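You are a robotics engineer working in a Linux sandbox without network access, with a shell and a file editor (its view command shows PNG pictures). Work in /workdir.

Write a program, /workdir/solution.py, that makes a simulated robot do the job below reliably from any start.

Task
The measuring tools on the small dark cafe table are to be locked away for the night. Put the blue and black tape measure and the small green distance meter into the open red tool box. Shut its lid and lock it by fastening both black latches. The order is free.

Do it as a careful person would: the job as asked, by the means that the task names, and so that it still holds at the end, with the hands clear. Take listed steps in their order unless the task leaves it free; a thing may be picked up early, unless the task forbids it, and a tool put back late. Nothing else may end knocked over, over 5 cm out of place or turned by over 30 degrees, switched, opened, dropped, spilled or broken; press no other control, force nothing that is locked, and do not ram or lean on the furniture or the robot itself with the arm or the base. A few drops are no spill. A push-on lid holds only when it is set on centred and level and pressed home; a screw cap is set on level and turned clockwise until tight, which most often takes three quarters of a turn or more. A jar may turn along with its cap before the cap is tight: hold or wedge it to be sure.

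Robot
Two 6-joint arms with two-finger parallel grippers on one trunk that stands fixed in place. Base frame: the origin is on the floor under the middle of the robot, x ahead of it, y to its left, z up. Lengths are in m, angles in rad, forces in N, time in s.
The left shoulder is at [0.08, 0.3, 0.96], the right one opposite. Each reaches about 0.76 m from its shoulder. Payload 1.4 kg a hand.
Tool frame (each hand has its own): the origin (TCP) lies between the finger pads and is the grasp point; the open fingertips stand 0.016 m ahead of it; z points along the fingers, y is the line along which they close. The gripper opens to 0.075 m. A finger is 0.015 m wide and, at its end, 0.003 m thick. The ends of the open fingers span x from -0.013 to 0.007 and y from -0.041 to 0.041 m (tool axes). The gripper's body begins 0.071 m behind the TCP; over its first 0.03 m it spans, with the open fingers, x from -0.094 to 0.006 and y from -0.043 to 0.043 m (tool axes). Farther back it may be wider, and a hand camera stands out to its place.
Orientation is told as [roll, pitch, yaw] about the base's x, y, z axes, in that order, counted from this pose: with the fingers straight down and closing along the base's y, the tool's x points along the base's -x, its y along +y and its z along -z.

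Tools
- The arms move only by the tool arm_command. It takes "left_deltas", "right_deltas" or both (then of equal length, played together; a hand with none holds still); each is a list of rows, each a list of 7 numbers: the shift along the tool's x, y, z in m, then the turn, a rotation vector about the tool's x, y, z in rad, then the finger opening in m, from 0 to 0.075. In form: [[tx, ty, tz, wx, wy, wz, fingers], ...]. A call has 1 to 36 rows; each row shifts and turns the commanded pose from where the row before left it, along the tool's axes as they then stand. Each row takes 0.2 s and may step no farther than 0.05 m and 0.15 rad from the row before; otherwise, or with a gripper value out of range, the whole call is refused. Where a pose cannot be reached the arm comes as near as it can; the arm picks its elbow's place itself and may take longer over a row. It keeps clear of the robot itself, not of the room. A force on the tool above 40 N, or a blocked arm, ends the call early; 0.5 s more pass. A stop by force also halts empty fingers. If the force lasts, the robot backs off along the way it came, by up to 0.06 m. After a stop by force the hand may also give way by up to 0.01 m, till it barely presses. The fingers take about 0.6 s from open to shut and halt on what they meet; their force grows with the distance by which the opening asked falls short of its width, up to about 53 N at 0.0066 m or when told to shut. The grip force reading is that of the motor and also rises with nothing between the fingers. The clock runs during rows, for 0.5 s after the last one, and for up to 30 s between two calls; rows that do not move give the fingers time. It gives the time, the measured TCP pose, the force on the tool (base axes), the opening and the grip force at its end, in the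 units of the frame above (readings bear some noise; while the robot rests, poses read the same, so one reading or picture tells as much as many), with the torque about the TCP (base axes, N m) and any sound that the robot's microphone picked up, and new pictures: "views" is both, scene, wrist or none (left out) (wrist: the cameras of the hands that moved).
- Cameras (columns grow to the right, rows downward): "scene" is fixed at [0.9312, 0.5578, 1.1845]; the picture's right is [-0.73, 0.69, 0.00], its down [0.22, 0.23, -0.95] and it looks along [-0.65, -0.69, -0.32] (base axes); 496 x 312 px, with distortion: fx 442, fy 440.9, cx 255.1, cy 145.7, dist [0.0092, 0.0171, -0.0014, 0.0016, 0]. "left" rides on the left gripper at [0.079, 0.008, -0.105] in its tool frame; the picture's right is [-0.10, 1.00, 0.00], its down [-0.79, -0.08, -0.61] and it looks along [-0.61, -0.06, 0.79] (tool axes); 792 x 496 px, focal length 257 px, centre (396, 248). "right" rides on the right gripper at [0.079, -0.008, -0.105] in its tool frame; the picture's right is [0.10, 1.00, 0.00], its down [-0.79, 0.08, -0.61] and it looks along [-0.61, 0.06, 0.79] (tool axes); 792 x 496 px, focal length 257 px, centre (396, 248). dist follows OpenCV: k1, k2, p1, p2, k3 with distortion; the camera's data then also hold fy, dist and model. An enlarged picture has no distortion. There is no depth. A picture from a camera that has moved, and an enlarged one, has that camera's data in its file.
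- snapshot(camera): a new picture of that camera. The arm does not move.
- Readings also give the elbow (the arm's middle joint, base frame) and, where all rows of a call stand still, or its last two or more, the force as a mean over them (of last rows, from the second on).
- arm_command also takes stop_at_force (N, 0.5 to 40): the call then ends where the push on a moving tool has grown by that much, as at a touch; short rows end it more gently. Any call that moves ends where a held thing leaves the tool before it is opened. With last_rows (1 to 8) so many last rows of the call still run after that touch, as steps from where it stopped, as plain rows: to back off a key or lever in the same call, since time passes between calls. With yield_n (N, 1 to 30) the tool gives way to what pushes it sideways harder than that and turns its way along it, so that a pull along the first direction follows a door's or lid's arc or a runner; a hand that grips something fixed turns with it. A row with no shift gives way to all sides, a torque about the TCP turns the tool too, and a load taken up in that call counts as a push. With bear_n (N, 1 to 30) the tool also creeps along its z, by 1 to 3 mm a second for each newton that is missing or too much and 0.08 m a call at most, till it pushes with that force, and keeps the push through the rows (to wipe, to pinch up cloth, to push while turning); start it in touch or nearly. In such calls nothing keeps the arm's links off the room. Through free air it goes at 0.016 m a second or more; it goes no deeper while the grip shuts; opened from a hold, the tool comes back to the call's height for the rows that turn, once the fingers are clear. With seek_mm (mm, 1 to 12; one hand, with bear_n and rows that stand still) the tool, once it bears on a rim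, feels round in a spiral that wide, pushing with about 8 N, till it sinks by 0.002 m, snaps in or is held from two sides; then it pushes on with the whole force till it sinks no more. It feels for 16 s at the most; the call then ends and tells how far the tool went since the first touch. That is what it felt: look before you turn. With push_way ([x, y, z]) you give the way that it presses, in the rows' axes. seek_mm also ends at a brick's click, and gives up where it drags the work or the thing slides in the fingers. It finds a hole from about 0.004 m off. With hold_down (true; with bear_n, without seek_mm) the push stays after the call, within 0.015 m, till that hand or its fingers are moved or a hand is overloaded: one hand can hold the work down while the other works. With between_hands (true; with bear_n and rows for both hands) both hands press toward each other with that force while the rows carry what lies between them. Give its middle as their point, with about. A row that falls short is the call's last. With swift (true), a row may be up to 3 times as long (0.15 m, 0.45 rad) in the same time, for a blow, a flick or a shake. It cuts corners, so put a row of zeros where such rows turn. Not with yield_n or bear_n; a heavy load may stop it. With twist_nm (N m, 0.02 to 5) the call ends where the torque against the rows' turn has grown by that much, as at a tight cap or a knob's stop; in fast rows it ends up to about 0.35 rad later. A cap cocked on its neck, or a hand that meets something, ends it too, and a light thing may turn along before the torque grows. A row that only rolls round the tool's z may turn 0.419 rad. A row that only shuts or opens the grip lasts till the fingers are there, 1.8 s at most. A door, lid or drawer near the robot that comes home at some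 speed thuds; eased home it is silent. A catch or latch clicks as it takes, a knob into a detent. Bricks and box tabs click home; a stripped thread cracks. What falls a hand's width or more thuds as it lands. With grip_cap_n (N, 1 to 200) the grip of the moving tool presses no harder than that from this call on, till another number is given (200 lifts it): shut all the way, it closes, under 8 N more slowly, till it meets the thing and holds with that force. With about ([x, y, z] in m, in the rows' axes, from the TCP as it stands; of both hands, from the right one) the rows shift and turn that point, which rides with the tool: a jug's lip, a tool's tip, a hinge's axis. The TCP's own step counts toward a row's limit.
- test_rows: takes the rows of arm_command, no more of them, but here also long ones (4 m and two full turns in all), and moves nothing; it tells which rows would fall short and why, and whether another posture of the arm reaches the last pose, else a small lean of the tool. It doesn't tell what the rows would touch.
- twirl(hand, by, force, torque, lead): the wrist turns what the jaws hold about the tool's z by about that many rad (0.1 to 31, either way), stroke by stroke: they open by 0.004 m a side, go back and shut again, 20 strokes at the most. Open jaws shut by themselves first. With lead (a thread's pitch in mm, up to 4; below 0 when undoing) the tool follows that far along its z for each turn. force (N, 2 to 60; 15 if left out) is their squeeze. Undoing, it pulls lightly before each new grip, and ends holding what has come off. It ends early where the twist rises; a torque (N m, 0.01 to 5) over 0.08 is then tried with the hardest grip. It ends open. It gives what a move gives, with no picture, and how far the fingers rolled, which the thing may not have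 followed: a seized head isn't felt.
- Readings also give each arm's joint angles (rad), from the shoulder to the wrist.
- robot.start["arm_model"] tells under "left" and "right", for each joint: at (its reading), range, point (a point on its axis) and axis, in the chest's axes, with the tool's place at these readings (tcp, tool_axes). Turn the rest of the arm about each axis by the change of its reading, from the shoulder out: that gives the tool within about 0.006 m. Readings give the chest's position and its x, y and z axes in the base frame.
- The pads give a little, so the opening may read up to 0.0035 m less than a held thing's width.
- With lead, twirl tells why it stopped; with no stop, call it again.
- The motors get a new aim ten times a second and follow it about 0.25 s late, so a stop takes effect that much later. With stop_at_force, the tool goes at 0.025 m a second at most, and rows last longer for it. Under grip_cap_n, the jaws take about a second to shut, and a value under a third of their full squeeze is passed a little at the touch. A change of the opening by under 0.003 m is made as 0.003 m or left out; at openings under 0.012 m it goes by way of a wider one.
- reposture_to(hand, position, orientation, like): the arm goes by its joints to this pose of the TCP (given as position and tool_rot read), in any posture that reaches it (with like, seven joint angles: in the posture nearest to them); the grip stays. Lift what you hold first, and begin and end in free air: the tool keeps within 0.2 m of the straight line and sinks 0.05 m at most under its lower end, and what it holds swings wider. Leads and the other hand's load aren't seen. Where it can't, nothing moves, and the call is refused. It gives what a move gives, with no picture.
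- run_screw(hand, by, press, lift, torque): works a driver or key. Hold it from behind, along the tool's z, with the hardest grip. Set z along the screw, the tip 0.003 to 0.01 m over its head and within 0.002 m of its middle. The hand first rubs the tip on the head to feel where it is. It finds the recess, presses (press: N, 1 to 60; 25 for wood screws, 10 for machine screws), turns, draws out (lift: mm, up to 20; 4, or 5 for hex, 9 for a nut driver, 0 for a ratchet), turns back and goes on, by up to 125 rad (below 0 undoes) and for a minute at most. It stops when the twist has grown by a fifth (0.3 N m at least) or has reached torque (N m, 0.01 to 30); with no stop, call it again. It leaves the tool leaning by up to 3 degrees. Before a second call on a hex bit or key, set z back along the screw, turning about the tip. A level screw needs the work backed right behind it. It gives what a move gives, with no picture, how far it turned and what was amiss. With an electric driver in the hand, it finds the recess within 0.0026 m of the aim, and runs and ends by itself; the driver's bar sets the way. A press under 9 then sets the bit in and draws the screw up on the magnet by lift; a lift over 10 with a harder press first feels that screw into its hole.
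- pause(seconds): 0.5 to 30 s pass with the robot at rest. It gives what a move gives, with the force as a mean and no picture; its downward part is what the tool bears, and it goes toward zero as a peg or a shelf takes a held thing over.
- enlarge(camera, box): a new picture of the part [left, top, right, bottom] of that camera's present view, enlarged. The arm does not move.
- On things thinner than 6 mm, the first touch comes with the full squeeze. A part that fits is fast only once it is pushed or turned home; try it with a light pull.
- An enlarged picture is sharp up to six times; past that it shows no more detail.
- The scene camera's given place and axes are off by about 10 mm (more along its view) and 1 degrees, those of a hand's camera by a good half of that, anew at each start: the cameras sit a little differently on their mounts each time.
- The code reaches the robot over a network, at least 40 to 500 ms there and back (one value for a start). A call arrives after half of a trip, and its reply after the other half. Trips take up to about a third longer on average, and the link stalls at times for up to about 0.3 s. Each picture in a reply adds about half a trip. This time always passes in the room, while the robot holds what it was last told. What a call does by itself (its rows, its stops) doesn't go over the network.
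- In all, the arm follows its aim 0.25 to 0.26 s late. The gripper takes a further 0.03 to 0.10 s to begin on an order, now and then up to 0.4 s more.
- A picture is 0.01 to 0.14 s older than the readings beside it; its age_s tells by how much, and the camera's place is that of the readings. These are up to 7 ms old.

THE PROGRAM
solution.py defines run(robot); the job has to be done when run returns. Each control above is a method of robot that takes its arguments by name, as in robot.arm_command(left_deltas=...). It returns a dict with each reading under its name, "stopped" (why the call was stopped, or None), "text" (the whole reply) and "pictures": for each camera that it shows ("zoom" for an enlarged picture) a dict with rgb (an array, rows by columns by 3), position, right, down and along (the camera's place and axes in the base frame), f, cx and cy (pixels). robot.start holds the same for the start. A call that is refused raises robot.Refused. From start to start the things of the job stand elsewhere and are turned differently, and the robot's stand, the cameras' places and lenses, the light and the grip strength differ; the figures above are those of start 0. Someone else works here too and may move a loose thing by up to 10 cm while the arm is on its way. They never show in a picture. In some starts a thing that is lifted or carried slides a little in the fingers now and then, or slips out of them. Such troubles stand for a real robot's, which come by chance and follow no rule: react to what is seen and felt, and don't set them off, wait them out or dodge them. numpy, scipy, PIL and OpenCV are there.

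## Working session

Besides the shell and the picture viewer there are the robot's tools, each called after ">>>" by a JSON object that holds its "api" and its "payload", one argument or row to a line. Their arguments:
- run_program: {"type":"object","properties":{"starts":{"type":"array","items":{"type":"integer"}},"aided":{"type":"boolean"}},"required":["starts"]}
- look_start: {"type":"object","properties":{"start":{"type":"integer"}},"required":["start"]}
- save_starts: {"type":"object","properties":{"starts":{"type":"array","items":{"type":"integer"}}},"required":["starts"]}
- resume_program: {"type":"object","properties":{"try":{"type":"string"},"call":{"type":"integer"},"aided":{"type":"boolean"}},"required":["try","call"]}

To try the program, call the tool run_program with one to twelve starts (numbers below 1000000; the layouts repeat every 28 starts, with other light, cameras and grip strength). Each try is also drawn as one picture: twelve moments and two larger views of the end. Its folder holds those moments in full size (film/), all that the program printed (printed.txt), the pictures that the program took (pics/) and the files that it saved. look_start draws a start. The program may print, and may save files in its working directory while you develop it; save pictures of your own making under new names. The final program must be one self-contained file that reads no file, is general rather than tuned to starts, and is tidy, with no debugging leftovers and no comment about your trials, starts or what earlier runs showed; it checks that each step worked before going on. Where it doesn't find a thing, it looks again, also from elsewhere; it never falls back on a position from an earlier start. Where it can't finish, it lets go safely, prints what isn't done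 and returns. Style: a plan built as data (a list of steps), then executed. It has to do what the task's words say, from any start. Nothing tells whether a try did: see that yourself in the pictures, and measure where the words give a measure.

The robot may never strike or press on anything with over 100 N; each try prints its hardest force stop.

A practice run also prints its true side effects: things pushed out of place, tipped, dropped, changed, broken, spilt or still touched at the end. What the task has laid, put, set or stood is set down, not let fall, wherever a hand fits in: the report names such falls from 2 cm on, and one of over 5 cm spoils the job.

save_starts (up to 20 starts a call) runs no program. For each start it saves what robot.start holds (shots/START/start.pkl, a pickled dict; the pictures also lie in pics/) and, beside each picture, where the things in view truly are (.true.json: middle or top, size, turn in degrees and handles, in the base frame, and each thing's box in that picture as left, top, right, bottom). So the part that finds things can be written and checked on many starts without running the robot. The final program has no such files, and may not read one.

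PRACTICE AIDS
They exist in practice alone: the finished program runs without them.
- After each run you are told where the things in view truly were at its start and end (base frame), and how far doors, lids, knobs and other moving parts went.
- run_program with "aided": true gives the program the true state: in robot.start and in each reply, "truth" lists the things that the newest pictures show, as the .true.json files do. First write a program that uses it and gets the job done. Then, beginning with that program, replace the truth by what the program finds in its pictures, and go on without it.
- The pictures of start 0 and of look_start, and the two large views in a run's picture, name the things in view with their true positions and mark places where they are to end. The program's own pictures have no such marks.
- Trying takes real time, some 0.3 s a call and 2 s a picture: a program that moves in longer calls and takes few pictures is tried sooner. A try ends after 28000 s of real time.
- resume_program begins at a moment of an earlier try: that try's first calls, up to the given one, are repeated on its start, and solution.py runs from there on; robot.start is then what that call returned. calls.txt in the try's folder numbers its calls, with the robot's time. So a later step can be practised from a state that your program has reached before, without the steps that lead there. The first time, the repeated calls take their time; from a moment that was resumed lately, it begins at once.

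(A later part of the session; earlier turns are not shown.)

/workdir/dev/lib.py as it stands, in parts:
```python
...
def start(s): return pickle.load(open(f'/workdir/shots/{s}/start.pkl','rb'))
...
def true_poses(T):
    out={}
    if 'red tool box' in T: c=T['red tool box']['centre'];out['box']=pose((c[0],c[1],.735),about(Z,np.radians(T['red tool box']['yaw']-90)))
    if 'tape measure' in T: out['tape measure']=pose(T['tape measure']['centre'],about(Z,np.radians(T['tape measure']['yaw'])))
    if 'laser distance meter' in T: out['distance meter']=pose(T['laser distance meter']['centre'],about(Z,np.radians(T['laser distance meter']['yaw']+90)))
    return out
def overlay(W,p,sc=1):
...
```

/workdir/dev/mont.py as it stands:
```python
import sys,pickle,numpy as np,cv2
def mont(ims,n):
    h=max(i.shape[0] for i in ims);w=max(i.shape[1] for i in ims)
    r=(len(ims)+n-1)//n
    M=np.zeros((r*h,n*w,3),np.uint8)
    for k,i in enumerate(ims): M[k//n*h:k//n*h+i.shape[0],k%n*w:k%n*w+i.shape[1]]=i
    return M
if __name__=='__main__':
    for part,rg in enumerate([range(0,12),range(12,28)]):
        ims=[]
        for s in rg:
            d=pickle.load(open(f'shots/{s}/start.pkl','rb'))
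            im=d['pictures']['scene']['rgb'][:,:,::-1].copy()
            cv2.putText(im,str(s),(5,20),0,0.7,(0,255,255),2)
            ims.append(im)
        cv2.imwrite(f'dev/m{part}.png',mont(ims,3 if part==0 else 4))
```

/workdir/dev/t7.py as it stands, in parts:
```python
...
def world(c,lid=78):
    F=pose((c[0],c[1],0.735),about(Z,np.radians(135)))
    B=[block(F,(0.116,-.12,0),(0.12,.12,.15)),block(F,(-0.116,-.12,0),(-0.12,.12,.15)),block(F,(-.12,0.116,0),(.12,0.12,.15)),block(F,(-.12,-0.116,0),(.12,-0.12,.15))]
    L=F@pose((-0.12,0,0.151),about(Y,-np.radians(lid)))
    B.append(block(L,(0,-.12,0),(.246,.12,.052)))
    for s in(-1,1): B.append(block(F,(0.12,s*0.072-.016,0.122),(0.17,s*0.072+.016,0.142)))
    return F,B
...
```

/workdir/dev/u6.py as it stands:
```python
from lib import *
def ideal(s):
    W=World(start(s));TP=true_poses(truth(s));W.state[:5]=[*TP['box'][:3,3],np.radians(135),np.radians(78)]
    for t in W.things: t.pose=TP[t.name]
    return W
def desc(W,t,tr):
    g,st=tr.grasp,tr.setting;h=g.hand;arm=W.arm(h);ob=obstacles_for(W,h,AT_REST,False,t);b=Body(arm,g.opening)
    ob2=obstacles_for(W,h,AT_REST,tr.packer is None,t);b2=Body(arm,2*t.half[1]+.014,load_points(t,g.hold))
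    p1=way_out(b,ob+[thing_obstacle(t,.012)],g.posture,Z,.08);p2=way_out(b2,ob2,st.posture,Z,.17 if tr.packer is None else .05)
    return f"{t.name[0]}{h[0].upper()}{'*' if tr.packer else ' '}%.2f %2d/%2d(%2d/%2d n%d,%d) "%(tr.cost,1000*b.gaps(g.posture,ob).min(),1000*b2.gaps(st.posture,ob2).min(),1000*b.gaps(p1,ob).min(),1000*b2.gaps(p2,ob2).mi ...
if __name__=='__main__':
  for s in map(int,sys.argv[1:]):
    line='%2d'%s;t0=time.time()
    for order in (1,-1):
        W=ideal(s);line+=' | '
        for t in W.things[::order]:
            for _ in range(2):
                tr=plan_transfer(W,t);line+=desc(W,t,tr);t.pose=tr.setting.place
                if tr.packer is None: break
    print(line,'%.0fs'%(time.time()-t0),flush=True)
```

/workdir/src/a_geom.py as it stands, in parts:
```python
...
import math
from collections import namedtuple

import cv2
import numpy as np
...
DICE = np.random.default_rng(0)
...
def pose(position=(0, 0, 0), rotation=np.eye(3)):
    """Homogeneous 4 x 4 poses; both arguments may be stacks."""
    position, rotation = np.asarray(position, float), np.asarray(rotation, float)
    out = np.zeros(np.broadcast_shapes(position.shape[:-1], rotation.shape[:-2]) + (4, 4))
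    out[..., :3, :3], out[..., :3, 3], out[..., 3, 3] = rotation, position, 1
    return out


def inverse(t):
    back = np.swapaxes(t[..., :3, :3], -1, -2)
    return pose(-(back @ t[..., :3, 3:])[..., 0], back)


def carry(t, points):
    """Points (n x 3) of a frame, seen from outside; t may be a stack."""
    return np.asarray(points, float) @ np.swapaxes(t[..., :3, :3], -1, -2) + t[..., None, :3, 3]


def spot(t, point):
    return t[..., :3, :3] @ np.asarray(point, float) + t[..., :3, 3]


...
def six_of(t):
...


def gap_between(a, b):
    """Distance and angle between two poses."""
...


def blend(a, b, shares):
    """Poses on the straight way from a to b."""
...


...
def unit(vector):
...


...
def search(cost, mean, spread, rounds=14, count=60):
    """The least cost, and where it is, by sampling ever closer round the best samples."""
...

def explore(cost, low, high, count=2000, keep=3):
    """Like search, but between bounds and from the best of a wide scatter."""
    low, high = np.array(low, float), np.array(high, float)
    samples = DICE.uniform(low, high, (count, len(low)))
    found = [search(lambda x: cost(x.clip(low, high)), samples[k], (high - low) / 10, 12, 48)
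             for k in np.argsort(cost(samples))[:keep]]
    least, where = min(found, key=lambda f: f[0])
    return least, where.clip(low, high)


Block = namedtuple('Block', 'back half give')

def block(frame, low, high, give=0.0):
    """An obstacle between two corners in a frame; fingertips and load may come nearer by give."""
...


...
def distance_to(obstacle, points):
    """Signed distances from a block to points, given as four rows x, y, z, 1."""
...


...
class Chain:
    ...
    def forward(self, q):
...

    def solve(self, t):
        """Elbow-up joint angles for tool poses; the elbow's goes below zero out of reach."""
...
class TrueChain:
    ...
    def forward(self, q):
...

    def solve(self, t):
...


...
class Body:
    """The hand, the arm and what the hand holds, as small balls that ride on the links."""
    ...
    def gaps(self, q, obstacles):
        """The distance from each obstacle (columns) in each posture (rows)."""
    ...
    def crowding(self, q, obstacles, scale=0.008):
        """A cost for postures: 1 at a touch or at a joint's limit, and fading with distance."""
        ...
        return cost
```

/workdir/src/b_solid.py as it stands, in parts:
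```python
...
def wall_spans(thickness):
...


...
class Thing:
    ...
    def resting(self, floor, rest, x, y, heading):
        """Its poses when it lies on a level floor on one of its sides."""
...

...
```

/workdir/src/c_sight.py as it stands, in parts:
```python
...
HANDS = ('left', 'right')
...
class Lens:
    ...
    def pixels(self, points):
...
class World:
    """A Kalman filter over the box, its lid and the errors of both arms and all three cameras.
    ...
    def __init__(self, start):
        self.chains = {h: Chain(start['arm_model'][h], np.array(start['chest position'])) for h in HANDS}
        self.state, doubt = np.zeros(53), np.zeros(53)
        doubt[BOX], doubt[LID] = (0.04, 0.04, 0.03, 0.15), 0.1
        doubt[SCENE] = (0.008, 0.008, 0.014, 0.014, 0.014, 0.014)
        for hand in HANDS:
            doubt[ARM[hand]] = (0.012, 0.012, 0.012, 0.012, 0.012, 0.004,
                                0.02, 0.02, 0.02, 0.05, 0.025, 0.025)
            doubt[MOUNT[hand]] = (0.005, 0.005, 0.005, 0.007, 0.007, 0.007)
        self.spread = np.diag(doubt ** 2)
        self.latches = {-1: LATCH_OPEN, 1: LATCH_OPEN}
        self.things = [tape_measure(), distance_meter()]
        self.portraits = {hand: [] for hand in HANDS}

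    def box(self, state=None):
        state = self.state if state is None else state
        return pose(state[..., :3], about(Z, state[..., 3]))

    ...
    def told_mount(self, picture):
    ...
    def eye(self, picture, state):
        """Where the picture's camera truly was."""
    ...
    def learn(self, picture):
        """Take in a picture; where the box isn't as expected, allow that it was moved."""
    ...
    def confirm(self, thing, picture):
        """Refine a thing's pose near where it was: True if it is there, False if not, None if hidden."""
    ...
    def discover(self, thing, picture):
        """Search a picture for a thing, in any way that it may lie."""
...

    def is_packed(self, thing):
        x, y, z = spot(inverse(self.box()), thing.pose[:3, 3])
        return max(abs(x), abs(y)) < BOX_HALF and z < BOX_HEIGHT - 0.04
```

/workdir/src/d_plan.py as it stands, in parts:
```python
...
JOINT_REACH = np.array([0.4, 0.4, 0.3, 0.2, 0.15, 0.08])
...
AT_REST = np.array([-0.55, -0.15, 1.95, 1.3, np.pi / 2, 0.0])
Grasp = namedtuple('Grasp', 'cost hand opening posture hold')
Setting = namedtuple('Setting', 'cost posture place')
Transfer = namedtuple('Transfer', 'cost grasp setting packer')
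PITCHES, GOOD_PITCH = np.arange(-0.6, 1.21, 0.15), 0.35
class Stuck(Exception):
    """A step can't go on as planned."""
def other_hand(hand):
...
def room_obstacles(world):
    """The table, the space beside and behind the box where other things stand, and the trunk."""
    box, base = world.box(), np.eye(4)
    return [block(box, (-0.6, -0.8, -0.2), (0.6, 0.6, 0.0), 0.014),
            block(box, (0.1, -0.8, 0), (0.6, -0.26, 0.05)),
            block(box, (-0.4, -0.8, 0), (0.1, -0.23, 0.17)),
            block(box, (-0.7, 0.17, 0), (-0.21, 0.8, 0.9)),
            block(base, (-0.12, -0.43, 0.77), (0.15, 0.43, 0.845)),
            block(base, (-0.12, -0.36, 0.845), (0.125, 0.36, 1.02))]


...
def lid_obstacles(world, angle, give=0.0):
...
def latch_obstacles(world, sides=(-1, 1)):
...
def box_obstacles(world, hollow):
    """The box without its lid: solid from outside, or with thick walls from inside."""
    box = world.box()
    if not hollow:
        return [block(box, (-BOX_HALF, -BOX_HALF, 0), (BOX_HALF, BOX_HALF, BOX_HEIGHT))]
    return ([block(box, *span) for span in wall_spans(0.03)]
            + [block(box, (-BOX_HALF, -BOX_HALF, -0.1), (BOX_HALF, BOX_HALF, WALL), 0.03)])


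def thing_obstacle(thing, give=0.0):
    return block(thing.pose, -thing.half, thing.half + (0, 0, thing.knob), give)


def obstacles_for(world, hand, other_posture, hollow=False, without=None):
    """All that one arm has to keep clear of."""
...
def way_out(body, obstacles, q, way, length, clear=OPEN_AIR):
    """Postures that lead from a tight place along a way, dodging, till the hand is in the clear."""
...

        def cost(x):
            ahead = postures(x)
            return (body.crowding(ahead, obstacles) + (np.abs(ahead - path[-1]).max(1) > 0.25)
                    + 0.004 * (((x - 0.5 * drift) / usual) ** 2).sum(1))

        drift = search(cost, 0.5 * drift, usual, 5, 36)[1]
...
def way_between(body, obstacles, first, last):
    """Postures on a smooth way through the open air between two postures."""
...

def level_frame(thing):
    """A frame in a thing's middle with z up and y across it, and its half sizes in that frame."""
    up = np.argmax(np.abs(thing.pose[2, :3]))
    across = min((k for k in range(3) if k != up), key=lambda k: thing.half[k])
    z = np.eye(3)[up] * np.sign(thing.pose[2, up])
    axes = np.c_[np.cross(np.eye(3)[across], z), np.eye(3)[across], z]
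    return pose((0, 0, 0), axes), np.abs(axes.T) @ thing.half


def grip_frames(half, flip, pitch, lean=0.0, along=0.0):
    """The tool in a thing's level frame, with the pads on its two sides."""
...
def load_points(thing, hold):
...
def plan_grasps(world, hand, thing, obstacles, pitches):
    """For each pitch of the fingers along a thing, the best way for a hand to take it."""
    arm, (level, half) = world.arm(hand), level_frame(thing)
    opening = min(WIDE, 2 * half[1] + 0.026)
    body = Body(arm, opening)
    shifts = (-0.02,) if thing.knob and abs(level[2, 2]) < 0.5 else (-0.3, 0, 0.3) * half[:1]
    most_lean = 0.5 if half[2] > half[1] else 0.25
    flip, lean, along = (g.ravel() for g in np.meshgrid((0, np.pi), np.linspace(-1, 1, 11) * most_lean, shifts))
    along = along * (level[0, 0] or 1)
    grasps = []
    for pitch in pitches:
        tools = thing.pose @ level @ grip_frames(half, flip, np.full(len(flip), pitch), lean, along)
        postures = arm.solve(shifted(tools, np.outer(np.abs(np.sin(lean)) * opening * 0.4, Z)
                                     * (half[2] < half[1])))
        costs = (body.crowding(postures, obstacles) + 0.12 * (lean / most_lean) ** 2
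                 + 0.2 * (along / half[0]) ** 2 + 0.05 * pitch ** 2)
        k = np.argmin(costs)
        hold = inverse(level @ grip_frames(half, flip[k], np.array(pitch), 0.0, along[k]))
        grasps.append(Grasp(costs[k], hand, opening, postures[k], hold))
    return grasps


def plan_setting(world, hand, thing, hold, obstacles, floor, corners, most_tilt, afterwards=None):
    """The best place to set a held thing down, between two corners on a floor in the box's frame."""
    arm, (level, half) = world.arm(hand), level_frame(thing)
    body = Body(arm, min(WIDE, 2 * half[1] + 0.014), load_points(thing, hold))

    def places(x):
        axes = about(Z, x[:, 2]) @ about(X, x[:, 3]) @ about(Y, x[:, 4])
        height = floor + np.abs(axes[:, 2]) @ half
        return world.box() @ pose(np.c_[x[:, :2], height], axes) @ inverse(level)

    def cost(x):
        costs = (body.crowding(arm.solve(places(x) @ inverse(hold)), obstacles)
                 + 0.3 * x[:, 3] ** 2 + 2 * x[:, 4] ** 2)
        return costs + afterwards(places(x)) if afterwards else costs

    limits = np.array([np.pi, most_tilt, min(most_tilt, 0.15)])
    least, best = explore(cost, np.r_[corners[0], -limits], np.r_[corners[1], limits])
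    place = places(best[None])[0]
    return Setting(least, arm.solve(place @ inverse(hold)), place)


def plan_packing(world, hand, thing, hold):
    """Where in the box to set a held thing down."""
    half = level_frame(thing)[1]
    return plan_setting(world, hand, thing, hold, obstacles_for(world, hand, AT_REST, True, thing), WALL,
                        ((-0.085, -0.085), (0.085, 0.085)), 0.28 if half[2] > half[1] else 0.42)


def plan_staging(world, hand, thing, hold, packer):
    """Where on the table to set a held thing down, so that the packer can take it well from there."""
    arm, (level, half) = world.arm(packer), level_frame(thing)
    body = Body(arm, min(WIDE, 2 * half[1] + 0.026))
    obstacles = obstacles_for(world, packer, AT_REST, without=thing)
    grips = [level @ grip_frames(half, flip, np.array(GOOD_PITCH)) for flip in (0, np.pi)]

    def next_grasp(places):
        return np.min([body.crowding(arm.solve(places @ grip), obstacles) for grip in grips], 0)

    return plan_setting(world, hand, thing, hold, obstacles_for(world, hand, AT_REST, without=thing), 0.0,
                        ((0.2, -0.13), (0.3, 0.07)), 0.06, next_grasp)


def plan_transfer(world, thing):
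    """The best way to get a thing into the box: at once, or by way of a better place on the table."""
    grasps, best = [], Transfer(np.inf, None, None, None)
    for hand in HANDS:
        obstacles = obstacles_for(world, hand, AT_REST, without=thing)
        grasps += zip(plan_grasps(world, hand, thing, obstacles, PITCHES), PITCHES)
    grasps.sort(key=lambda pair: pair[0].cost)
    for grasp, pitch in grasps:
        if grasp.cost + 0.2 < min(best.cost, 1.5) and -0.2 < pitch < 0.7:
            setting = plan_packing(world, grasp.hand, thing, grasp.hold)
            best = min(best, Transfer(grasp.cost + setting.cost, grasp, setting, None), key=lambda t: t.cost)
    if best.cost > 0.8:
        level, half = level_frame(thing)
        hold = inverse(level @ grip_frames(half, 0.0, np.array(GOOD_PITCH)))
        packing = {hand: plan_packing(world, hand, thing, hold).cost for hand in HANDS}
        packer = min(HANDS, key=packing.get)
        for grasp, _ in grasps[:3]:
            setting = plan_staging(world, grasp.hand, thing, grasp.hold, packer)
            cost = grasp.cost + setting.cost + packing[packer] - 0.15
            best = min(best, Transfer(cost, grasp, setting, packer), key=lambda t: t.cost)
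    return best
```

```bash
cd /workdir; python3 - <<'E'
s=open('src/d_plan.py').read()
s=s.replace("[block(box, *span) for span in wall_spans(0.03)]","[block(box, *span, 0.006) for span in wall_spans(0.03)]")
s=s.replace("""            + [block(box, (-BOX_HALF, -BOX_HALF, -0.1), (BOX_HALF, BOX_HALF, WALL), 0.03)])""","""            + [block(box, (-BOX_HALF, -BOX_HALF, -0.1), (BOX_HALF, BOX_HALF, WALL), 0.03)])""")
s=s.replace("block(box, (-0.6, -0.8, -0.2), (0.6, 0.6, 0.0), 0.014)","block(box, (-0.6, -0.8, -0.2), (0.6, 0.6, 0.0), 0.02)")
s=s.replace("def thing_obstacle(thing, give=0.0):","def thing_obstacle(thing, give=0.006):")
a=s.index("def plan_packing(");b=s.index("def plan_staging(")
s=s[:a]+'''def plan_packing(world, hand, thing, hold, toward=(0, 0)):
    """Where in the box to set a held thing down, if it may be toward one of the corners."""
    half = level_frame(thing)[1]
    pull = 6 * world.box()[:3, :2] @ toward
    return plan_setting(world, hand, thing, hold, obstacles_for(world, hand, AT_REST, True, thing), WALL,
                        ((-0.09, -0.09), (0.09, 0.09)), 0.28 if half[2] > half[1] else 0.42,
                        lambda places: -(places[:, :3, 3] - world.box()[:3, 3]) @ pull)


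@contextmanager
def supposing(thing, place):
    before, thing.pose = thing.pose, place
    try:
        yield
    finally:
        thing.pose = before


def plan_sharing(world, hand, thing, hold, later):
    """Where in the box to set a held thing down, so that room is left for a later thing."""
    with supposing(thing, None):
        transfer = plan_transfer(world, later)
    packer = transfer.packer or transfer.grasp.hand
    later_hold = good_hold(later) if transfer.packer else transfer.grasp.hold
    options = []
    for corner in ((1, 1), (1, -1), (-1, 1), (-1, -1)):
        setting = plan_packing(world, hand, thing, hold, corner)
        with supposing(thing, setting.place):
            total = setting.cost + plan_packing(world, packer, later, later_hold).cost
        options.append(setting._replace(cost=total + transfer.cost - transfer.packing))
    return min(options, key=lambda setting: setting.cost)


def good_hold(thing):
    level, half = level_frame(thing)
    return inverse(level @ grip_frames(half, 0.0, np.array(GOOD_PITCH)))


'''+s[b:]
s=s.replace('''    def cost(x):
        costs = (body.crowding(arm.solve(places(x) @ inverse(hold)), obstacles)
                 + 0.3 * x[:, 3] ** 2 + 2 * x[:, 4] ** 2)
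        return costs + afterwards(places(x)) if afterwards else costs
''','''    def cost(x):
        return (body.crowding(arm.solve(places(x) @ inverse(hold)), obstacles)
                + 0.3 * x[:, 3] ** 2 + 2 * x[:, 4] ** 2)
''')
s=s.replace('''    least, best = explore(cost, np.r_[corners[0], -limits], np.r_[corners[1], limits])
    place = places(best[None])[0]
    return Setting(least, arm.solve(place @ inverse(hold)), place)''','''    best = explore(lambda x: cost(x) + wish(places(x)), np.r_[corners[0], -limits], np.r_[corners[1], limits])[1]
    place = places(best[None])[0]
    return Setting(cost(best[None])[0], arm.solve(place @ inverse(hold)), place)''')
s=s.replace("most_tilt, afterwards=None):","most_tilt, wish):")
a=s.index("def plan_transfer(")
s=s[:a]+'''def plan_transfer(world, thing):
    """The best way to get a thing into the box: at once, or by way of a better place on the table."""
    grasps, options = [], []
    for hand in HANDS:
        obstacles = obstacles_for(world, hand, AT_REST, without=thing)
        grasps += zip(plan_grasps(world, hand, thing, obstacles, PITCHES), PITCHES)
    grasps.sort(key=lambda pair: pair[0].cost)
    for grasp, pitch in grasps:
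        if grasp.cost + 0.1 < min([1.5] + [option.cost for option in options]) and -0.2 < pitch < 0.7:
            packing = plan_packing(world, grasp.hand, thing, grasp.hold).cost
            options.append(Transfer(grasp.cost + packing, packing, grasp, None))
    if all(option.cost > 0.6 for option in options):
        packing, packer = min((plan_packing(world, hand, thing, good_hold(thing)).cost, hand) for hand in HANDS)
        for grasp, _ in grasps[:3]:
            staging = plan_staging(world, grasp.hand, thing, grasp.hold, packer).cost
            options.append(Transfer(grasp.cost + staging + packing + 0.15, packing, grasp, packer))
    return min(options, key=lambda option: option.cost)


def first_to_pack(world, things):
    """Which of two loose things to pack first."""
    def cost(thing, later):
        transfer = plan_transfer(world, thing)
        hold = good_hold(thing) if transfer.packer else transfer.grasp.hold
        sharing = plan_sharing(world, transfer.packer or transfer.grasp.hand, thing, hold, later)
        return transfer.cost - transfer.packing + sharing.cost
    return min((things, things[::-1]), key=lambda order: cost(*order))[0]
'''
s=s.replace("'cost grasp setting packer'","'cost packing grasp packer'")
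open('src/d_plan.py','w').write(s)
s=open('src/a_geom.py').read()
s=s.replace("from collections import namedtuple\n","from collections import namedtuple\nfrom contextlib import contextmanager\n")
open('src/a_geom.py','w').write(s)
E
cd dev; python3 - <<'E'
s=open('u6.py').read()
s=s.replace("def desc(W,t,tr):\n    g,st=tr.grasp,tr.setting;","def desc(W,t,tr,st):\n    g=tr.grasp;").replace('%(tr.cost,','%(g.cost+st.cost,')
s=s[:s.index("    for order in")]+'''    W=ideal(s);f=first_to_pack(W,W.things);order=sorted(W.things,key=lambda t:t is not f)
    for t in order:
            for _ in range(2):
                tr=plan_transfer(W,t);g=tr.grasp
                st=plan_staging(W,g.hand,t,g.hold,tr.packer) if tr.packer else plan_sharing(W,g.hand,t,g.hold,order[1]) if t is f else plan_packing(W,g.hand,t,g.hold)
                line+=' '+desc(W,t,tr,st);t.pose=st.place
                if tr.packer is None: break
    print(line,'%.0fs'%(time.time()-t0),flush=True)
'''
open('u6.py','w').write(s)
E
export OMP_NUM_THREADS=1 OPENBLAS_NUM_THREADS=1; python3 u6.py $(seq 14 27) > /tmp/a.txt & python3 u6.py $(seq 0 13); wait; cat /tmp/a.txt
```

```text
 0 tR 1.16 17/12(17/12 n13,18)  dR 0.56 24/18(24/18 n9,26)  7s
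 1 tR 1.03 28/18(28/18 n12,25)  dL 0.63 23/13(23/13 n9,18)  6s
 2 dR*0.27 22/20(22/20 n9,6)  dR 1.47 26/20(26/19 n9,26)  tL*0.59 13/17(13/17 n13,6)  tR 0.45 35/19(22/19 n14,25)  12s
 3 tR 1.39 23/19(23/19 n9,26)  dR 0.94 11/18(11/18 n14,26)  9s
 4 tL 1.00 31/16(31/16 n12,18)  dL 0.68 24/13(24/10 n9,18)  6s
 5 dR 1.06 23/18(23/18 n9,26)  tR 0.60 23/19(23/19 n9,26)  5s
 6 dL 1.17 23/16(23/16 n9,18)  tR 0.63 32/10(32/10 n9,26)  6s
 7 dL 0.85 23/19(23/19 n9,26)  tL 0.49 28/14(27/14 n15,18)  5s
 8 dL 1.20 22/20(22/20 n9,25)  tL 0.83 14/18(14/18 n16,18)  8s
 9 tL 1.17 24/21(24/21 n9,18)  dL 0.99 25/ 6(25/ 6 n9,26)  5s
10 tL 1.16 20/19(20/19 n14,18)  dL 2.11 22/-5(22/-5 n9,18)  6s
11 tR 1.20 16/19(16/19 n9,26)  dL 0.60 23/16(20/12 n9,18)  4s
12 tL 1.18 20/20(12/20 n9,18)  dL 0.75 23/10(23/10 n9,18)  5s
13 dL 1.62 23/16(23/16 n9,18)  tL*0.45 20/20(20/20 n11,6)  tL 0.48 40/12(40/12 n9,18)  8s
14 dL 1.01 23/16(23/16 n9,18)  tR 0.55 34/12(34/12 n9,26)  6s
15 tL 1.49 24/18(24/18 n9,18)  dL*0.19 23/19(23/19 n9,6)  dL 0.88 27/ 7(27/ 7 n9,18)  8s
16 dL 1.48 21/18(20/18 n9,18)  tR 0.66 39/ 8(39/ 8 n9,25)  7s
17 tL 1.14 22/19(18/19 n9,18)  dL 0.59 23/12(23/12 n9,18)  6s
18 tR 1.18 23/19(23/19 n12,18)  dL*0.14 24/19(24/19 n9,6)  dR 0.50 27/15(27/15 n9,26)  9s
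19 tL 1.22 15/19(15/19 n9,18)  dL 0.77 22/14(19/14 n9,18)  5s
20 tL 0.88 33/20(27/20 n10,18)  dL 0.61 23/13(23/13 n9,25)  4s
21 dL 1.17 23/16(23/16 n9,18)  tL 0.68 33/10(33/10 n9,18)  6s
22 dL*0.19 25/20(25/20 n9,6)  dR 0.83 24/17(24/17 n9,26)  tR 0.40 36/19(36/19 n9,26)  9s
23 dR 1.00 21/17(21/17 n14,26)  tR 0.46 22/21(22/21 n13,26)  6s
24 dL 0.83 23/17(23/17 n9,18)  tL 0.37 39/19(33/19 n9,18)  6s
25 dR 1.50 15/21(15/17 n9,26)  tR 0.72 20/22(20/21 n12,26)  6s
26 tL 0.98 31/20(31/20 n12,18)  dL 0.71 23/13(23/10 n9,18)  5s
27 tR 1.15 33/17(33/17 n9,18)  dR 0.76 22/11(22/11 n9,18)  7s
```

```bash
cd /workdir; python3 - <<'E'
s=open('src/a_geom.py').read()
a=s.index("def explore(");b=s.index("Block = namedtuple")
s=s[:a]+'''def explore(cost, low, high, count=4000):
    """Like search, but between bounds and from the best few of a wide scatter."""
    low, high = np.array(low, float), np.array(high, float)
    samples = DICE.uniform(low, high, (count, len(low)))
    found = sorted(zip(cost(samples), samples), key=lambda f: f[0])
    for keep, share, rounds in ((10, 0.1, 5), (3, 0.05, 10)):
        found = sorted((search(lambda x: cost(x.clip(low, high)), where, (high - low) * share, rounds, 42)
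                        for _, where in found[:keep]), key=lambda f: f[0])
    return found[0][0], found[0][1].clip(low, high)


'''+s[b:]
open('src/a_geom.py','w').write(s)
E
cd dev;export OMP_NUM_THREADS=1 OPENBLAS_NUM_THREADS=1; python3 u6.py $(seq 14 27) > /tmp/a.txt & python3 u6.py $(seq 0 13) > /tmp/b.txt; wait; cat /tmp/b.txt /tmp/a.txt | sed 's/([^)]*)//g' | paste - -
```

```text
 0 tR 1.15 17/12  dR 0.54 24/17  13s	 1 tR 1.03 28/18  dL 0.64 23/11  11s
 2 dR*0.27 22/20  dR 1.50 26/18  tL*0.54 13/19  tR 0.45 34/20  21s	 3 tL 1.35 23/22  dR 1.03 11/15  16s
 4 tL 0.95 31/21  dL 0.66 24/12  11s	 5 dR 1.02 23/21  tR 0.57 23/20  10s
 6 dL 1.22 23/18  tR 0.77 32/ 8  11s	 7 tL 0.86 29/22  dL 0.54 23/16  9s
 8 dL 1.20 22/21  tL 0.83 14/17  17s	 9 tL 1.14 24/21  dL 0.71 25/13  11s
10 tL 1.17 21/17  dL 0.68 24/12  15s	11 tR 1.21 16/19  dL 0.58 22/17  10s
12 dL 1.09 23/19  tL 0.67 26/10  13s	13 dL 1.67 23/17  tL*0.46 20/20  tR 0.46 39/17  22s
14 tR 1.20 20/10  dL 0.60 23/13  13s	15 tR 1.26 24/19  dR 0.75 16/19  13s
16 dL 1.24 21/20  tR 0.58 40/11  12s	17 dL 1.11 23/18  tR 0.68 30/10  13s
18 dL*0.15 24/19  dR 0.97 26/20  tR 0.49 23/22  16s	19 tL 1.24 15/21  dL 0.82 22/13  10s
20 tL 0.88 33/21  dL 0.61 23/14  10s	21 dL 1.10 23/15  tL 0.55 28/14  11s
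22 dL*0.18 24/20  dR 0.87 25/17  tR 0.40 36/19  19s	23 dR 1.00 21/17  tR 0.45 22/21  12s
24 dL 0.75 23/18  tL 0.32 36/19  15s	25 dR 1.50 15/21  tR 0.70 20/21  16s
26 tL 0.90 29/21  dL 0.61 23/13  14s	27 tR 1.25 33/19  dR 0.90 22/11  19s
```

```bash
cd /workdir; df -h . | tail -1; python3 - <<'E'
s=open('src/d_plan.py').read()
s=s.replace('''def level_frame(thing):''','''def sight_gap(obstacles, eyes, point):
    """How closely the lines of sight from some eyes to a point pass the obstacles."""
    line = point + np.linspace(0.1, 1, 12)[:, None, None] * (eyes - point)
    points = np.vstack([line.reshape(-1, 3).T, np.ones(line.size // 3)])
    return np.min([distance_to(obstacle, points).reshape(12, -1).min(0) for obstacle in obstacles], 0)


def plan_look(world, hand, obstacles, now, target, wish):
    """A posture in open air from which a hand's camera has a clear view of a point and the box."""
    arm, lens = world.arm(hand), world.lenses[hand]
    body = Body(arm, WIDE)
    corners = carry(world.box(), BOX_BODY.corners)
    blinds = box_obstacles(world, True) + lid_obstacles(world, world.lid) + latch_obstacles(world)

    def off_view(eyes, points, border):
        ahead = carry(inverse(eyes), points)
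        u, v = np.moveaxis(lens.pixels(ahead) - lens.centre, -1, 0) / lens.focal
        beyond = np.max([np.abs(u) - 1.5, -0.93 - v, v + 0.13 - 0.9 * np.maximum(np.abs(u) - 0.5, 0)], 0)
        return np.clip(beyond / border + 1, 0, 3) + 3 * (ahead[..., 2] < 0.05)

    def cost(q):
        eyes = arm.forward(q) @ world.mounts[hand]
        costs = (off_view(eyes, [target], 0.3)[:, 0] + np.minimum(off_view(eyes, corners, 0.1), 1).mean(1)
                 + 2 * np.clip(1 - sight_gap(blinds, eyes[:, :3, 3], target) / 0.015, 0, 2)
                 + 0.5 * np.linalg.norm((q - now) * JOINT_REACH, axis=1) + wish(q, eyes[:, :3, 3]))
        hopeful = costs < 4
        costs[hopeful] += 12 * body.crowding(q[hopeful], obstacles, 0.011)
        return costs + 100 * ~hopeful

    return explore(cost, (-0.4, -0.5, 0.6, -0.8, 0.7, -1.9), (1.4, 1.2, 2.3, 1.45, 2.4, 1.9))[1]


def level_frame(thing):''')
open('src/d_plan.py','w').write(s)
s=open('src/c_sight.py').read()
s=s.replace('''        self.portraits = {hand: [] for hand in HANDS}
''','''        self.portraits = {hand: [] for hand in HANDS}
        own = [picture for picture in self.pictures(start) if picture.camera in HANDS]
        self.lenses = {picture.camera: picture.lens for picture in own}
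        self.mounts = {picture.camera: self.told_mount(picture) for picture in own}
''')
s=s.replace("    def is_packed(self, thing):\n","    def is_packed(self, thing):\n        if thing.pose is None:\n            return False\n")
open('src/c_sight.py','w').write(s)
E
cat > src/e_arms.py <<'E'


# ---------------------------------------------------------------- moving the arms

class Arms:
    """Turns planned postures into the robot's rows and keeps track of both hands."""

    def __init__(self, robot, world):
        self.robot, self.world, self.reply = robot, world, robot.start
        self.grips = {hand: min(WIDE, robot.start[hand + '_opening']) for hand in HANDS}
        self.loads = {hand: None for hand in HANDS}

    def joints(self, hand):
        return np.array(self.reply[hand + '_joint angles'])[self.world.chains[hand].used]

    def tool(self, hand):
        return self.world.arm(hand).forward(self.joints(hand))

    def opening(self, hand):
        return self.reply[hand + '_opening']

    def body(self, hand):
        load = self.loads[hand]
        opening = self.opening(hand) if load else self.grips[hand]
        return Body(self.world.arm(hand), opening, load_points(*load) if load else None)

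    def obstacles(self, hand, hollow=False, without=None):
        if self.loads[hand]:
            without = self.loads[hand][0]
        return obstacles_for(self.world, hand, self.joints(other_hand(hand)), hollow, without)

    def rows(self, hand, path, paces):
        """Rows that lead through the postures, each no longer than the pace there."""
        aim = self.world.chains[hand].forward(self.joints(hand))
        tools, rows = self.world.chains[hand].forward(path), []

        def length(a, b):
            distance, angle = gap_between(a, b)
            return max(distance, 0.29 * angle)

        for k, (tool, pace) in enumerate(zip(tools, np.broadcast_to(paces, len(tools)))):
            if k + 1 < len(tools) and length(aim, tools[k + 1]) < pace:
                continue
            count = int(length(aim, tool) / (1.05 * pace)) + 1
            for goal in blend(aim, tool, np.arange(1, count + 1) / count):
                rows.append([*six_of(inverse(aim) @ goal).tolist(), self.grips[hand]])
                aim = goal
        return rows

    def send(self, hand, rows, views='none', **options):
        """Play rows; tell why they ended early, if they did."""
        for first in range(0, len(rows), 36):
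            self.reply = self.robot.arm_command(
                **{hand + '_deltas': rows[first:first + 36]},
                views=views if first + 36 >= len(rows) else 'none', **options)
            if self.reply['stopped'] or 'out of reach' in self.reply['text']:
                return self.reply['stopped'] or 'out of reach'
        return None

    def still(self, hand, count=1):
        return [[0.0] * 6 + [self.grips[hand]]] * count

    def follow(self, hand, path, obstacles, exact=False):
        """Go through postures, the slower the tighter it is; if exact, make up for the arm's lag."""
        paces = np.clip(0.7 * self.body(hand).gaps(path, obstacles).min(1), 0.011, 0.038)
        stop = self.send(hand, self.rows(hand, path, ndimage.minimum_filter1d(paces, 5)) + self.still(hand))
        if exact and not stop:
            distance, angle = gap_between(self.tool(hand), self.world.arm(hand).forward(path[-1]))
            if distance > 0.002 or angle > 0.015:
                stop = self.send(hand, self.rows(hand, path[-1:], 0.01) + self.still(hand))
        if stop:
            raise Stuck(f'the {hand} arm stopped: {stop}')

    def travel(self, hand, posture, obstacles=None, exact=False):
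        obstacles = obstacles or self.obstacles(hand)
        if np.abs(posture - self.joints(hand)).max() > 0.02:
            path = way_between(self.body(hand), obstacles, self.joints(hand), posture)
            self.follow(hand, path, obstacles, exact)

    def set_grip(self, hand, opening):
        if abs(opening - self.grips[hand]) > 0.002:
            self.grips[hand] = float(opening)
            self.send(hand, self.still(hand))

    def rise(self, hand, length=0.0, way=Z):
        """Leave a tight place, the box's inside too."""
        x, y, z = spot(inverse(self.world.box()), self.tool(hand)[:3, 3])
        hollow = max(abs(x), abs(y)) < BOX_HALF and z < BOX_HEIGHT + 0.06 and self.world.lid > 0.8
        obstacles = self.obstacles(hand, hollow)
        path = way_out(self.body(hand), obstacles, self.joints(hand), way,
                       max(length, hollow * (BOX_HEIGHT + 0.04 - z)))
        if len(path) > 1:
            self.follow(hand, path, obstacles)

    def rest(self, hand):
        if np.abs(AT_REST - self.joints(hand)).max() > 0.1:
            self.rise(hand)
            self.travel(hand, AT_REST)

    def look(self, camera):
        """A new picture, with the box's outline in it taken in."""
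        reply = {**self.reply, 'pictures': self.robot.snapshot(camera=camera)['pictures']}
        picture = self.world.pictures(reply)[0]
        picture.fitted = self.world.learn(picture)
        if not picture.fitted:
            picture.eye = self.world.eye(picture, self.world.state)
        return picture
E
cat > src/f_job.py <<'E'


# ---------------------------------------------------------------- the job

class Job:
    """The skills of which the plan is made."""

    def __init__(self, robot):
        self.robot, self.world = robot, World(robot.start)
        self.arms = Arms(robot, self.world)
        self.box_found, self.surveyed = False, set()

    # ---- finding things

    def find_box(self):
        world = self.world
        pictures = {picture.camera: picture for picture in world.pictures(self.robot.start)}
        self.box_found = world.find_box(pictures['scene'])
        if self.box_found:
            for camera in ('scene',) + HANDS:
                if camera in HANDS and not world.learn(pictures[camera]):
                    continue
                self.notice(pictures[camera])

    def notice(self, picture):
        """Bring what is known of the loose things up to date with a picture."""
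        for thing in self.world.things[::-1]:
            if not self.world.is_packed(thing) and not self.holder(thing):
                if thing.pose is None or self.world.confirm(thing, picture) is False:
                    self.world.discover(thing, picture)

    def holder(self, thing):
        return next((hand for hand, load in self.arms.loads.items() if load and load[0] is thing), None)

    def look_from(self, hand, target, wish):
        """Take a hand's camera to where it sees a point well, and look."""
        arms = self.arms
        arms.rise(hand)
        arms.set_grip(hand, WIDE)
        arms.travel(hand, plan_look(self.world, hand, arms.obstacles(hand), arms.joints(hand), target, wish))
        return arms.look(hand)

    def survey(self, hand):
        """Look at the box with the wrist rolled in three ways, to learn how the arm truly stands."""
        if hand in self.surveyed:
            return
        if other_hand(hand) in self.surveyed:
            self.arms.rest(other_hand(hand))
        fitted = 0
        for roll in (0.0, 1.2, -1.2, 0.6, -0.6):
            target = spot(self.world.box(), (0.2, 0, 0.03))
            picture = self.look_from(hand, target, lambda q, eyes: 2 * (q[:, 5] - roll) ** 2
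                                     + 30 * (np.linalg.norm(eyes - target, axis=1) - 0.32) ** 2)
            fitted += picture.fitted
            if picture.fitted:
                self.notice(picture)
            if fitted == 3:
                break
        if fitted < 2:
            raise Stuck(f'the {hand} camera does not make out the box')
        self.surveyed.add(hand)

    def inspect(self, hand, thing):
        """Look closely at a thing, aslant at its side; tell whether it was found."""
        target, side = thing.pose[:3, 3], (thing.pose @ level_frame(thing)[0])[:3, 1]

        def wish(q, eyes):
            aslant = np.abs(unit(eyes - target) @ side)
            return (40 * (np.linalg.norm(eyes - target, axis=1) - 0.24) ** 2
                    + (0 if thing.coloured else 12 * (aslant - 0.55) ** 2))

        picture = self.look_from(hand, target, wish)
        return self.world.confirm(thing, picture) or self.world.discover(thing, picture)

    def search_for(self, thing):
        """Look for a thing all over the table and in the box."""
        world, arms = self.world, self.arms
        thing.pose = None
        if world.discover(thing, arms.look('scene')):
            return
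        for hand in HANDS:
            arms.rest(other_hand(hand))
            self.survey(hand)
            for where in ((0.24, 0, 0.02), (0, 0, 0.03), (0.2, -0.12, 0.02), (0.2, 0.1, 0.02)):
                target = spot(world.box(), where)
                aside = DICE.normal(0, 0.08, 3) + (0, 0, 0.3)
                picture = self.look_from(hand, target, lambda q, eyes: 20 * ((eyes - target - aside) ** 2).sum(1))
                if thing.pose is not None or world.discover(thing, picture):
                    return
        raise Stuck(f'the {thing.name} is not to be seen')

    # ---- packing

    def take(self, thing):
        """Pick a thing up; tell with which hand, and which hand is to pack it if it is only moved."""
        world, arms = self.world, self.arms
        transfer = plan_transfer(world, thing)
        grasp, hand = transfer.grasp, transfer.grasp.hand
        if grasp.cost > 1.6:
            raise Stuck(f'no hand fits round the {thing.name}')
        planned = thing.pose
        arms.rest(other_hand(hand))
        self.survey(hand)
        if not thing.coloured and not self.inspect(hand, thing):
            thing.pose = None
            return None
        for _ in range(3):
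            if gap_between(planned, thing.pose)[0] > 0.02 or gap_between(planned, thing.pose)[1] > 0.3:
                return None
            grasp = plan_grasps(world, hand, thing, arms.obstacles(hand, without=thing), [grasp.pitch])[0]
            arms.set_grip(hand, grasp.opening)
            obstacles = arms.obstacles(hand, without=thing) + [thing_obstacle(thing, 0.012)]
            descent = way_out(arms.body(hand), obstacles, grasp.posture, Z, 0.06, 0.03)[::-1]
            if gap_between(arms.tool(hand), world.arm(hand).forward(descent[0]))[0] < 0.02 and aimed:
                break
            arms.travel(hand, descent[0])
            picture = arms.look(hand)
            aimed = world.confirm(thing, picture)
            if aimed is False:
                if not world.discover(thing, picture):
                    thing.pose = None
                return None
            aimed = True
        arms.follow(hand, descent, obstacles, exact=True)
        arms.look(hand)
        arms.set_grip(hand, 0.0)
        width = 2 * level_frame(thing)[1][1]
        if not width - 0.008 < arms.opening(hand) < width + 0.004:
            arms.set_grip(hand, grasp.opening)
            arms.rise(hand, 0.06)
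            thing.pose = None
            return None
        arms.loads[hand] = (thing, grasp.hold)
        return hand, transfer.packer

    def put(self, hand, packer):
        """Set the held thing down in the box or, for a packer, on the table."""
        world, arms = self.world, self.arms
        thing, hold = arms.loads[hand]
        later = [t for t in world.things if t is not thing and t.pose is not None and not world.is_packed(t)]
        if packer:
            setting = plan_staging(world, hand, thing, hold, packer)
        elif later:
            setting = plan_sharing(world, hand, thing, hold, later[0])
        else:
            setting = plan_packing(world, hand, thing, hold)
        in_box = inverse(world.box()) @ setting.place
        arms.rise(hand, 0.04)
        for second in (False, True):
            obstacles = arms.obstacles(hand, hollow=not packer)
            posture = world.arm(hand).solve(world.box() @ in_box @ inverse(hold))
            descent = way_out(arms.body(hand), obstacles, posture, Z, 0.04 if packer else 0.17, 0.03)[::-1]
            if not second:
                arms.travel(hand, descent[0])
                arms.look(hand)
        arms.follow(hand, descent[:-1], obstacles, exact=True)
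        stop = arms.send(hand, arms.rows(hand, descent[-1:], 0.005) + arms.still(hand), stop_at_force=14)
        arms.set_grip(hand, min(WIDE, 2 * level_frame(thing)[1][1] + 0.014))
        arms.loads[hand] = None
        place = arms.tool(hand) @ hold
        level = level_frame(thing)[0]
        heading = math.atan2(*(place @ level)[1::-1, 0])
        thing.pose = thing.resting(world.state[2] + WALL * (not packer), level[:3, :3].T, *place[:2, 3], heading)
        arms.rise(hand, 0.05)
        picture = arms.look(hand)
        world.confirm(thing, picture) or world.discover(thing, picture)

    def pack(self):
        world = self.world
        for _ in range(8):
            for thing in world.things:
                if thing.pose is None:
                    self.search_for(thing)
            loose = [thing for thing in world.things if not world.is_packed(thing)]
            if not loose:
                return
            taken = self.take(first_to_pack(world, loose) if len(loose) == 2 else loose[0])
            if taken:
                self.put(*taken)


def run(robot):
    job = Job(robot)
    job.find_box()
    job.survey('left')
    job.pack()
E
python3 - <<'E'
s=open('/workdir/src/d_plan.py').read()
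s=s.replace("'cost hand opening posture hold'","'cost hand pitch opening posture hold'").replace("Grasp(costs[k], hand, opening,","Grasp(costs[k], hand, pitch, opening,")
s=s.replace("        grasps += zip(plan_grasps(world, hand, thing, obstacles, PITCHES), PITCHES)\n    grasps.sort(key=lambda pair: pair[0].cost)\n    for grasp, pitch in grasps:","        grasps += plan_grasps(world, hand, thing, obstacles, PITCHES)\n    grasps.sort(key=lambda grasp: grasp.cost)\n    for grasp in grasps:").replace("-0.2 < pitch < 0.7","-0.2 < grasp.pitch < 0.7").replace("for grasp, _ in grasps[:3]:","for grasp in grasps[:3]:")
open('/workdir/src/d_plan.py','w').write(s)
E
cat > dev/wrap.py <<'E'
# dev wrapper: logs all calls (replayable), writes a trace file and overlays
import traceback
class Logged:
    def __init__(s,robot,replay=None):
        s._r=robot;s._log=[];s._replay=replay;s.start=robot.start if robot else replay[0][2];s._log.append(('start',{},s.start));s.Refused=getattr(robot,'Refused',ValueError);s._truth={t['name']:t for t in s.start.get('truth',[])}
    def __getattr__(s,name):
        def call(**kw):
            if s._replay:
                if len(s._log)>=len(s._replay): raise SystemExit('replay over')
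                n,k,r=s._replay[len(s._log)]
                if n!=name: raise SystemExit(f'replay diverged at {len(s._log)} {n} {name}')
            else: r=getattr(s._r,name)(**kw)
            s._log.append((name,kw,r))
            for t in r.get('truth',[]): s._truth[t['name']]=t
            if name=='arm_command':
                h='left' if 'left_deltas' in kw else 'right';odd=[l for l in r['text'].split('\n') if not l.startswith(('time','left_','right_','chest','left joints','right joints','truth'))]
                T(f"#{len(s._log)-1} t{r['time']:.0f} {h[0]} n{len(kw[h+'_deltas'])} p{np.array(r[h+'_position'])*100} F{np.array(r[h+'_force'])} o{r[h+'_opening']}",r['stopped'] or '',*[o[:200] for o in odd],depth=2)
            return r
        return call
TR=[]
def T(*a,depth=0):
    st=[f.name for f in traceback.extract_stack() if '/src/f_' in f.filename or '/src/g_' in f.filename]
    TR.append(' '.join(map(str,a))+('  <'+'/'.join(st[-2:])+'>' if depth else ''))
PICS=[]
def instrument(L):
    def wrap(cls,name,after):
        f=getattr(cls,name)
        def g(self,*a,**k):
            r=f(self,*a,**k);after(self,r,*a,**k);return r
        setattr(cls,name,g)
    def err(W,t):
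        TP=true_poses(L._truth)
        if t.pose is None: return 'None'
        b=spot(inverse(W.box()),t.pose[:3,3])*1000;out=f'at {b.round()} up{np.argmax(np.abs(t.pose[2,:3]))}'
        if t.name in TP and 'box' in TP:
            P=W.box()@inverse(TP['box'])@TP[t.name];R=P[:3,:3].T@t.pose[:3,:3]
            out+=f' err {((t.pose-P)[:3,3]*1000).round()} {(np.degrees(np.arctan2(R[1,0],R[0,0]))+90)%180-90:.0f}'
        return out
    def aft(what):
        def f(W,r,t,p):
            T(f'   {what} {t.name[0]} {p.camera} {r} {np.array(getattr(p,"note",0))} {err(W,t)}')
            if PICS and PICS[-1][0] is p: PICS[-1][2]=overlay(W,p)
        return f
    wrap(World,'confirm',aft('confirm'));wrap(World,'discover',aft('discover'))
    def looked(A,p,cam):
        W=A.world;T(f'#{len(L._log)-1} look {cam} {p.fitted} {np.array(getattr(p,"note",0))} box {W.state[:3]*1000} {np.degrees(W.state[3:5])}',depth=1);PICS.append([p,len(L._log)-1,overlay(W,p)])
    wrap(Arms,'look',looked)
    g=globals()
    for n in('plan_transfer','plan_sharing','plan_staging','plan_packing'):
        def mk(f,n):
            def w(*a,**k):
                r=f(*a,**k)
                if '/src/d_' not in traceback.extract_stack()[-2].filename: T('  ',n,'%.2f'%r.cost,*((a[1].name,r.grasp.hand,'%.2f pitch %.2f'%(r.grasp.cost,r.grasp.pitch),r.packer) if n=='plan_transfer' else (r.posture,)))
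                return r
            return w
        g[n]=mk(g[n],n)
def finish(L,save=True):
    import os
    open('trace.txt','w').write('\n'.join(TR)+'\n');os.makedirs('ov',exist_ok=True)
    for p,k,im in PICS: cv2.imwrite(f'ov/{k:03d}{p.camera[0]}.jpg',im)
    if save: pickle.dump(L._log,open('log.pkl','wb'))
def logged_run(robot,main,replay=None):
    L=Logged(robot,replay);instrument(L);t0=time.process_time()
    try: main(L)
    except Exception: e=traceback.format_exc();T(e);print(e[-600:])
    finally: T('cpu %.0f'%(time.process_time()-t0));finish(L,replay is None)
E
cat > solution.py <<'E'
exec(open('/workdir/dev/lib.py').read());exec(open('/workdir/dev/wrap.py').read())
main=run
def run(robot): logged_run(robot,main)
E
```

```text
/dev/vda        252G  2.5G   79G   3% /
```

>>> {"api": "run_program", "payload": {
  "starts": [4],
  "aided": true
}}

```text
start 4: the program ran to its end; ended at 115 s after 43 calls; force stops 0; side effects: none; picture: runs/006_start4/film.png
truly, at the start (base frame, m): tape measure middle [0.312, 0.024, 0.768], turned -160.0 degrees; laser distance meter middle [0.39, 0.214, 0.749], turned -103.0 degrees; red tool box lid middle [0.615, -0.162, 1.009], turned to 78.0 degrees (shut 0.0, open 100.0); red tool box first latch middle [0.477, 0.077, 0.863], turned to 80.0 degrees (shut 0.0, open 80.0); red tool box second latch middle [0.375, -0.024, 0.863], turned to 80.0 degrees (shut 0.0, open 80.0); measure key middle [0.375, 0.218, 0.768], slid to -0.0 (shut 0.0, open 0.004); work glove middle [0.614, 0.3, 0.764]; red tool box middle [0.53, -0.078, 0.81], turned -135.0 degrees; work glove middle [0.692, 0.379, 0.764]; open screw box middle [0.715, 0.164, 0.809], turned 135.0 degrees; chipboard offcut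 middle [0.732, 0.279, 0.743], turned 137.0 degrees; open screw box middle [0.82, 0.242, 0.804], turned -130.0 degrees; black flask middle [0.507, -0.709, 1.015], turned 135.0 degrees; crumpled cloth middle [0.723, -0.595, 0.902], turned 165.0 degrees
truly, at the end (base frame, m): tape measure middle [0.552, -0.015, 0.774], turned -139.0 degrees; red tool box top [0.53, -0.078, 0.741], turned -135.0 degrees; laser distance meter middle [0.553, -0.102, 0.755], turned 135.0 degrees; red tool box lid middle [0.615, -0.162, 1.009], turned to 78.0 degrees (shut 0.0, open 100.0); red tool box first latch middle [0.477, 0.077, 0.863], turned to 80.0 degrees (shut 0.0, open 80.0); red tool box second latch middle [0.375, -0.024, 0.863], turned to 80.0 degrees (shut 0.0, open 80.0); red tool box middle [0.53, -0.078, 0.81], turned -135.0 degrees; measure key middle [0.563, -0.091, 0.774], slid to -0.0 (shut 0.0, open 0.004); open screw box middle [0.715, 0.164, 0.809], turned 135.0 degrees; black flask middle [0.507, -0.709, 1.015], turned 135.0 degrees; work glove middle [0.614, 0.3, 0.764]; masking tape roll middle [0.806, -0.396, 0.924], turned 135.0 degrees; masking tape roll middle [0.806, -0.396, 0.888], turned 135.0 degrees; chipboard offcut middle [0.732, 0.279, 0.743], turned 137.0 degrees
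truly, parts that move: red tool box lid turns from 0 (shut) to 100 (open) degrees: 78 at the start, 78 to 78 on the way, 78 at the end; red tool box first latch turns from 0 (shut) to 80 (open) degrees: 80 at the start, 80 to 80 on the way, 80 at the end; red tool box second latch turns from 0 (shut) to 80 (open) degrees: 80 at the start, 80 to 80 on the way, 80 at the end; measure key slides from 0 (shut) to 4 (open) mm: -0 at the start, -0 to -0 on the way, -0 at the end
```

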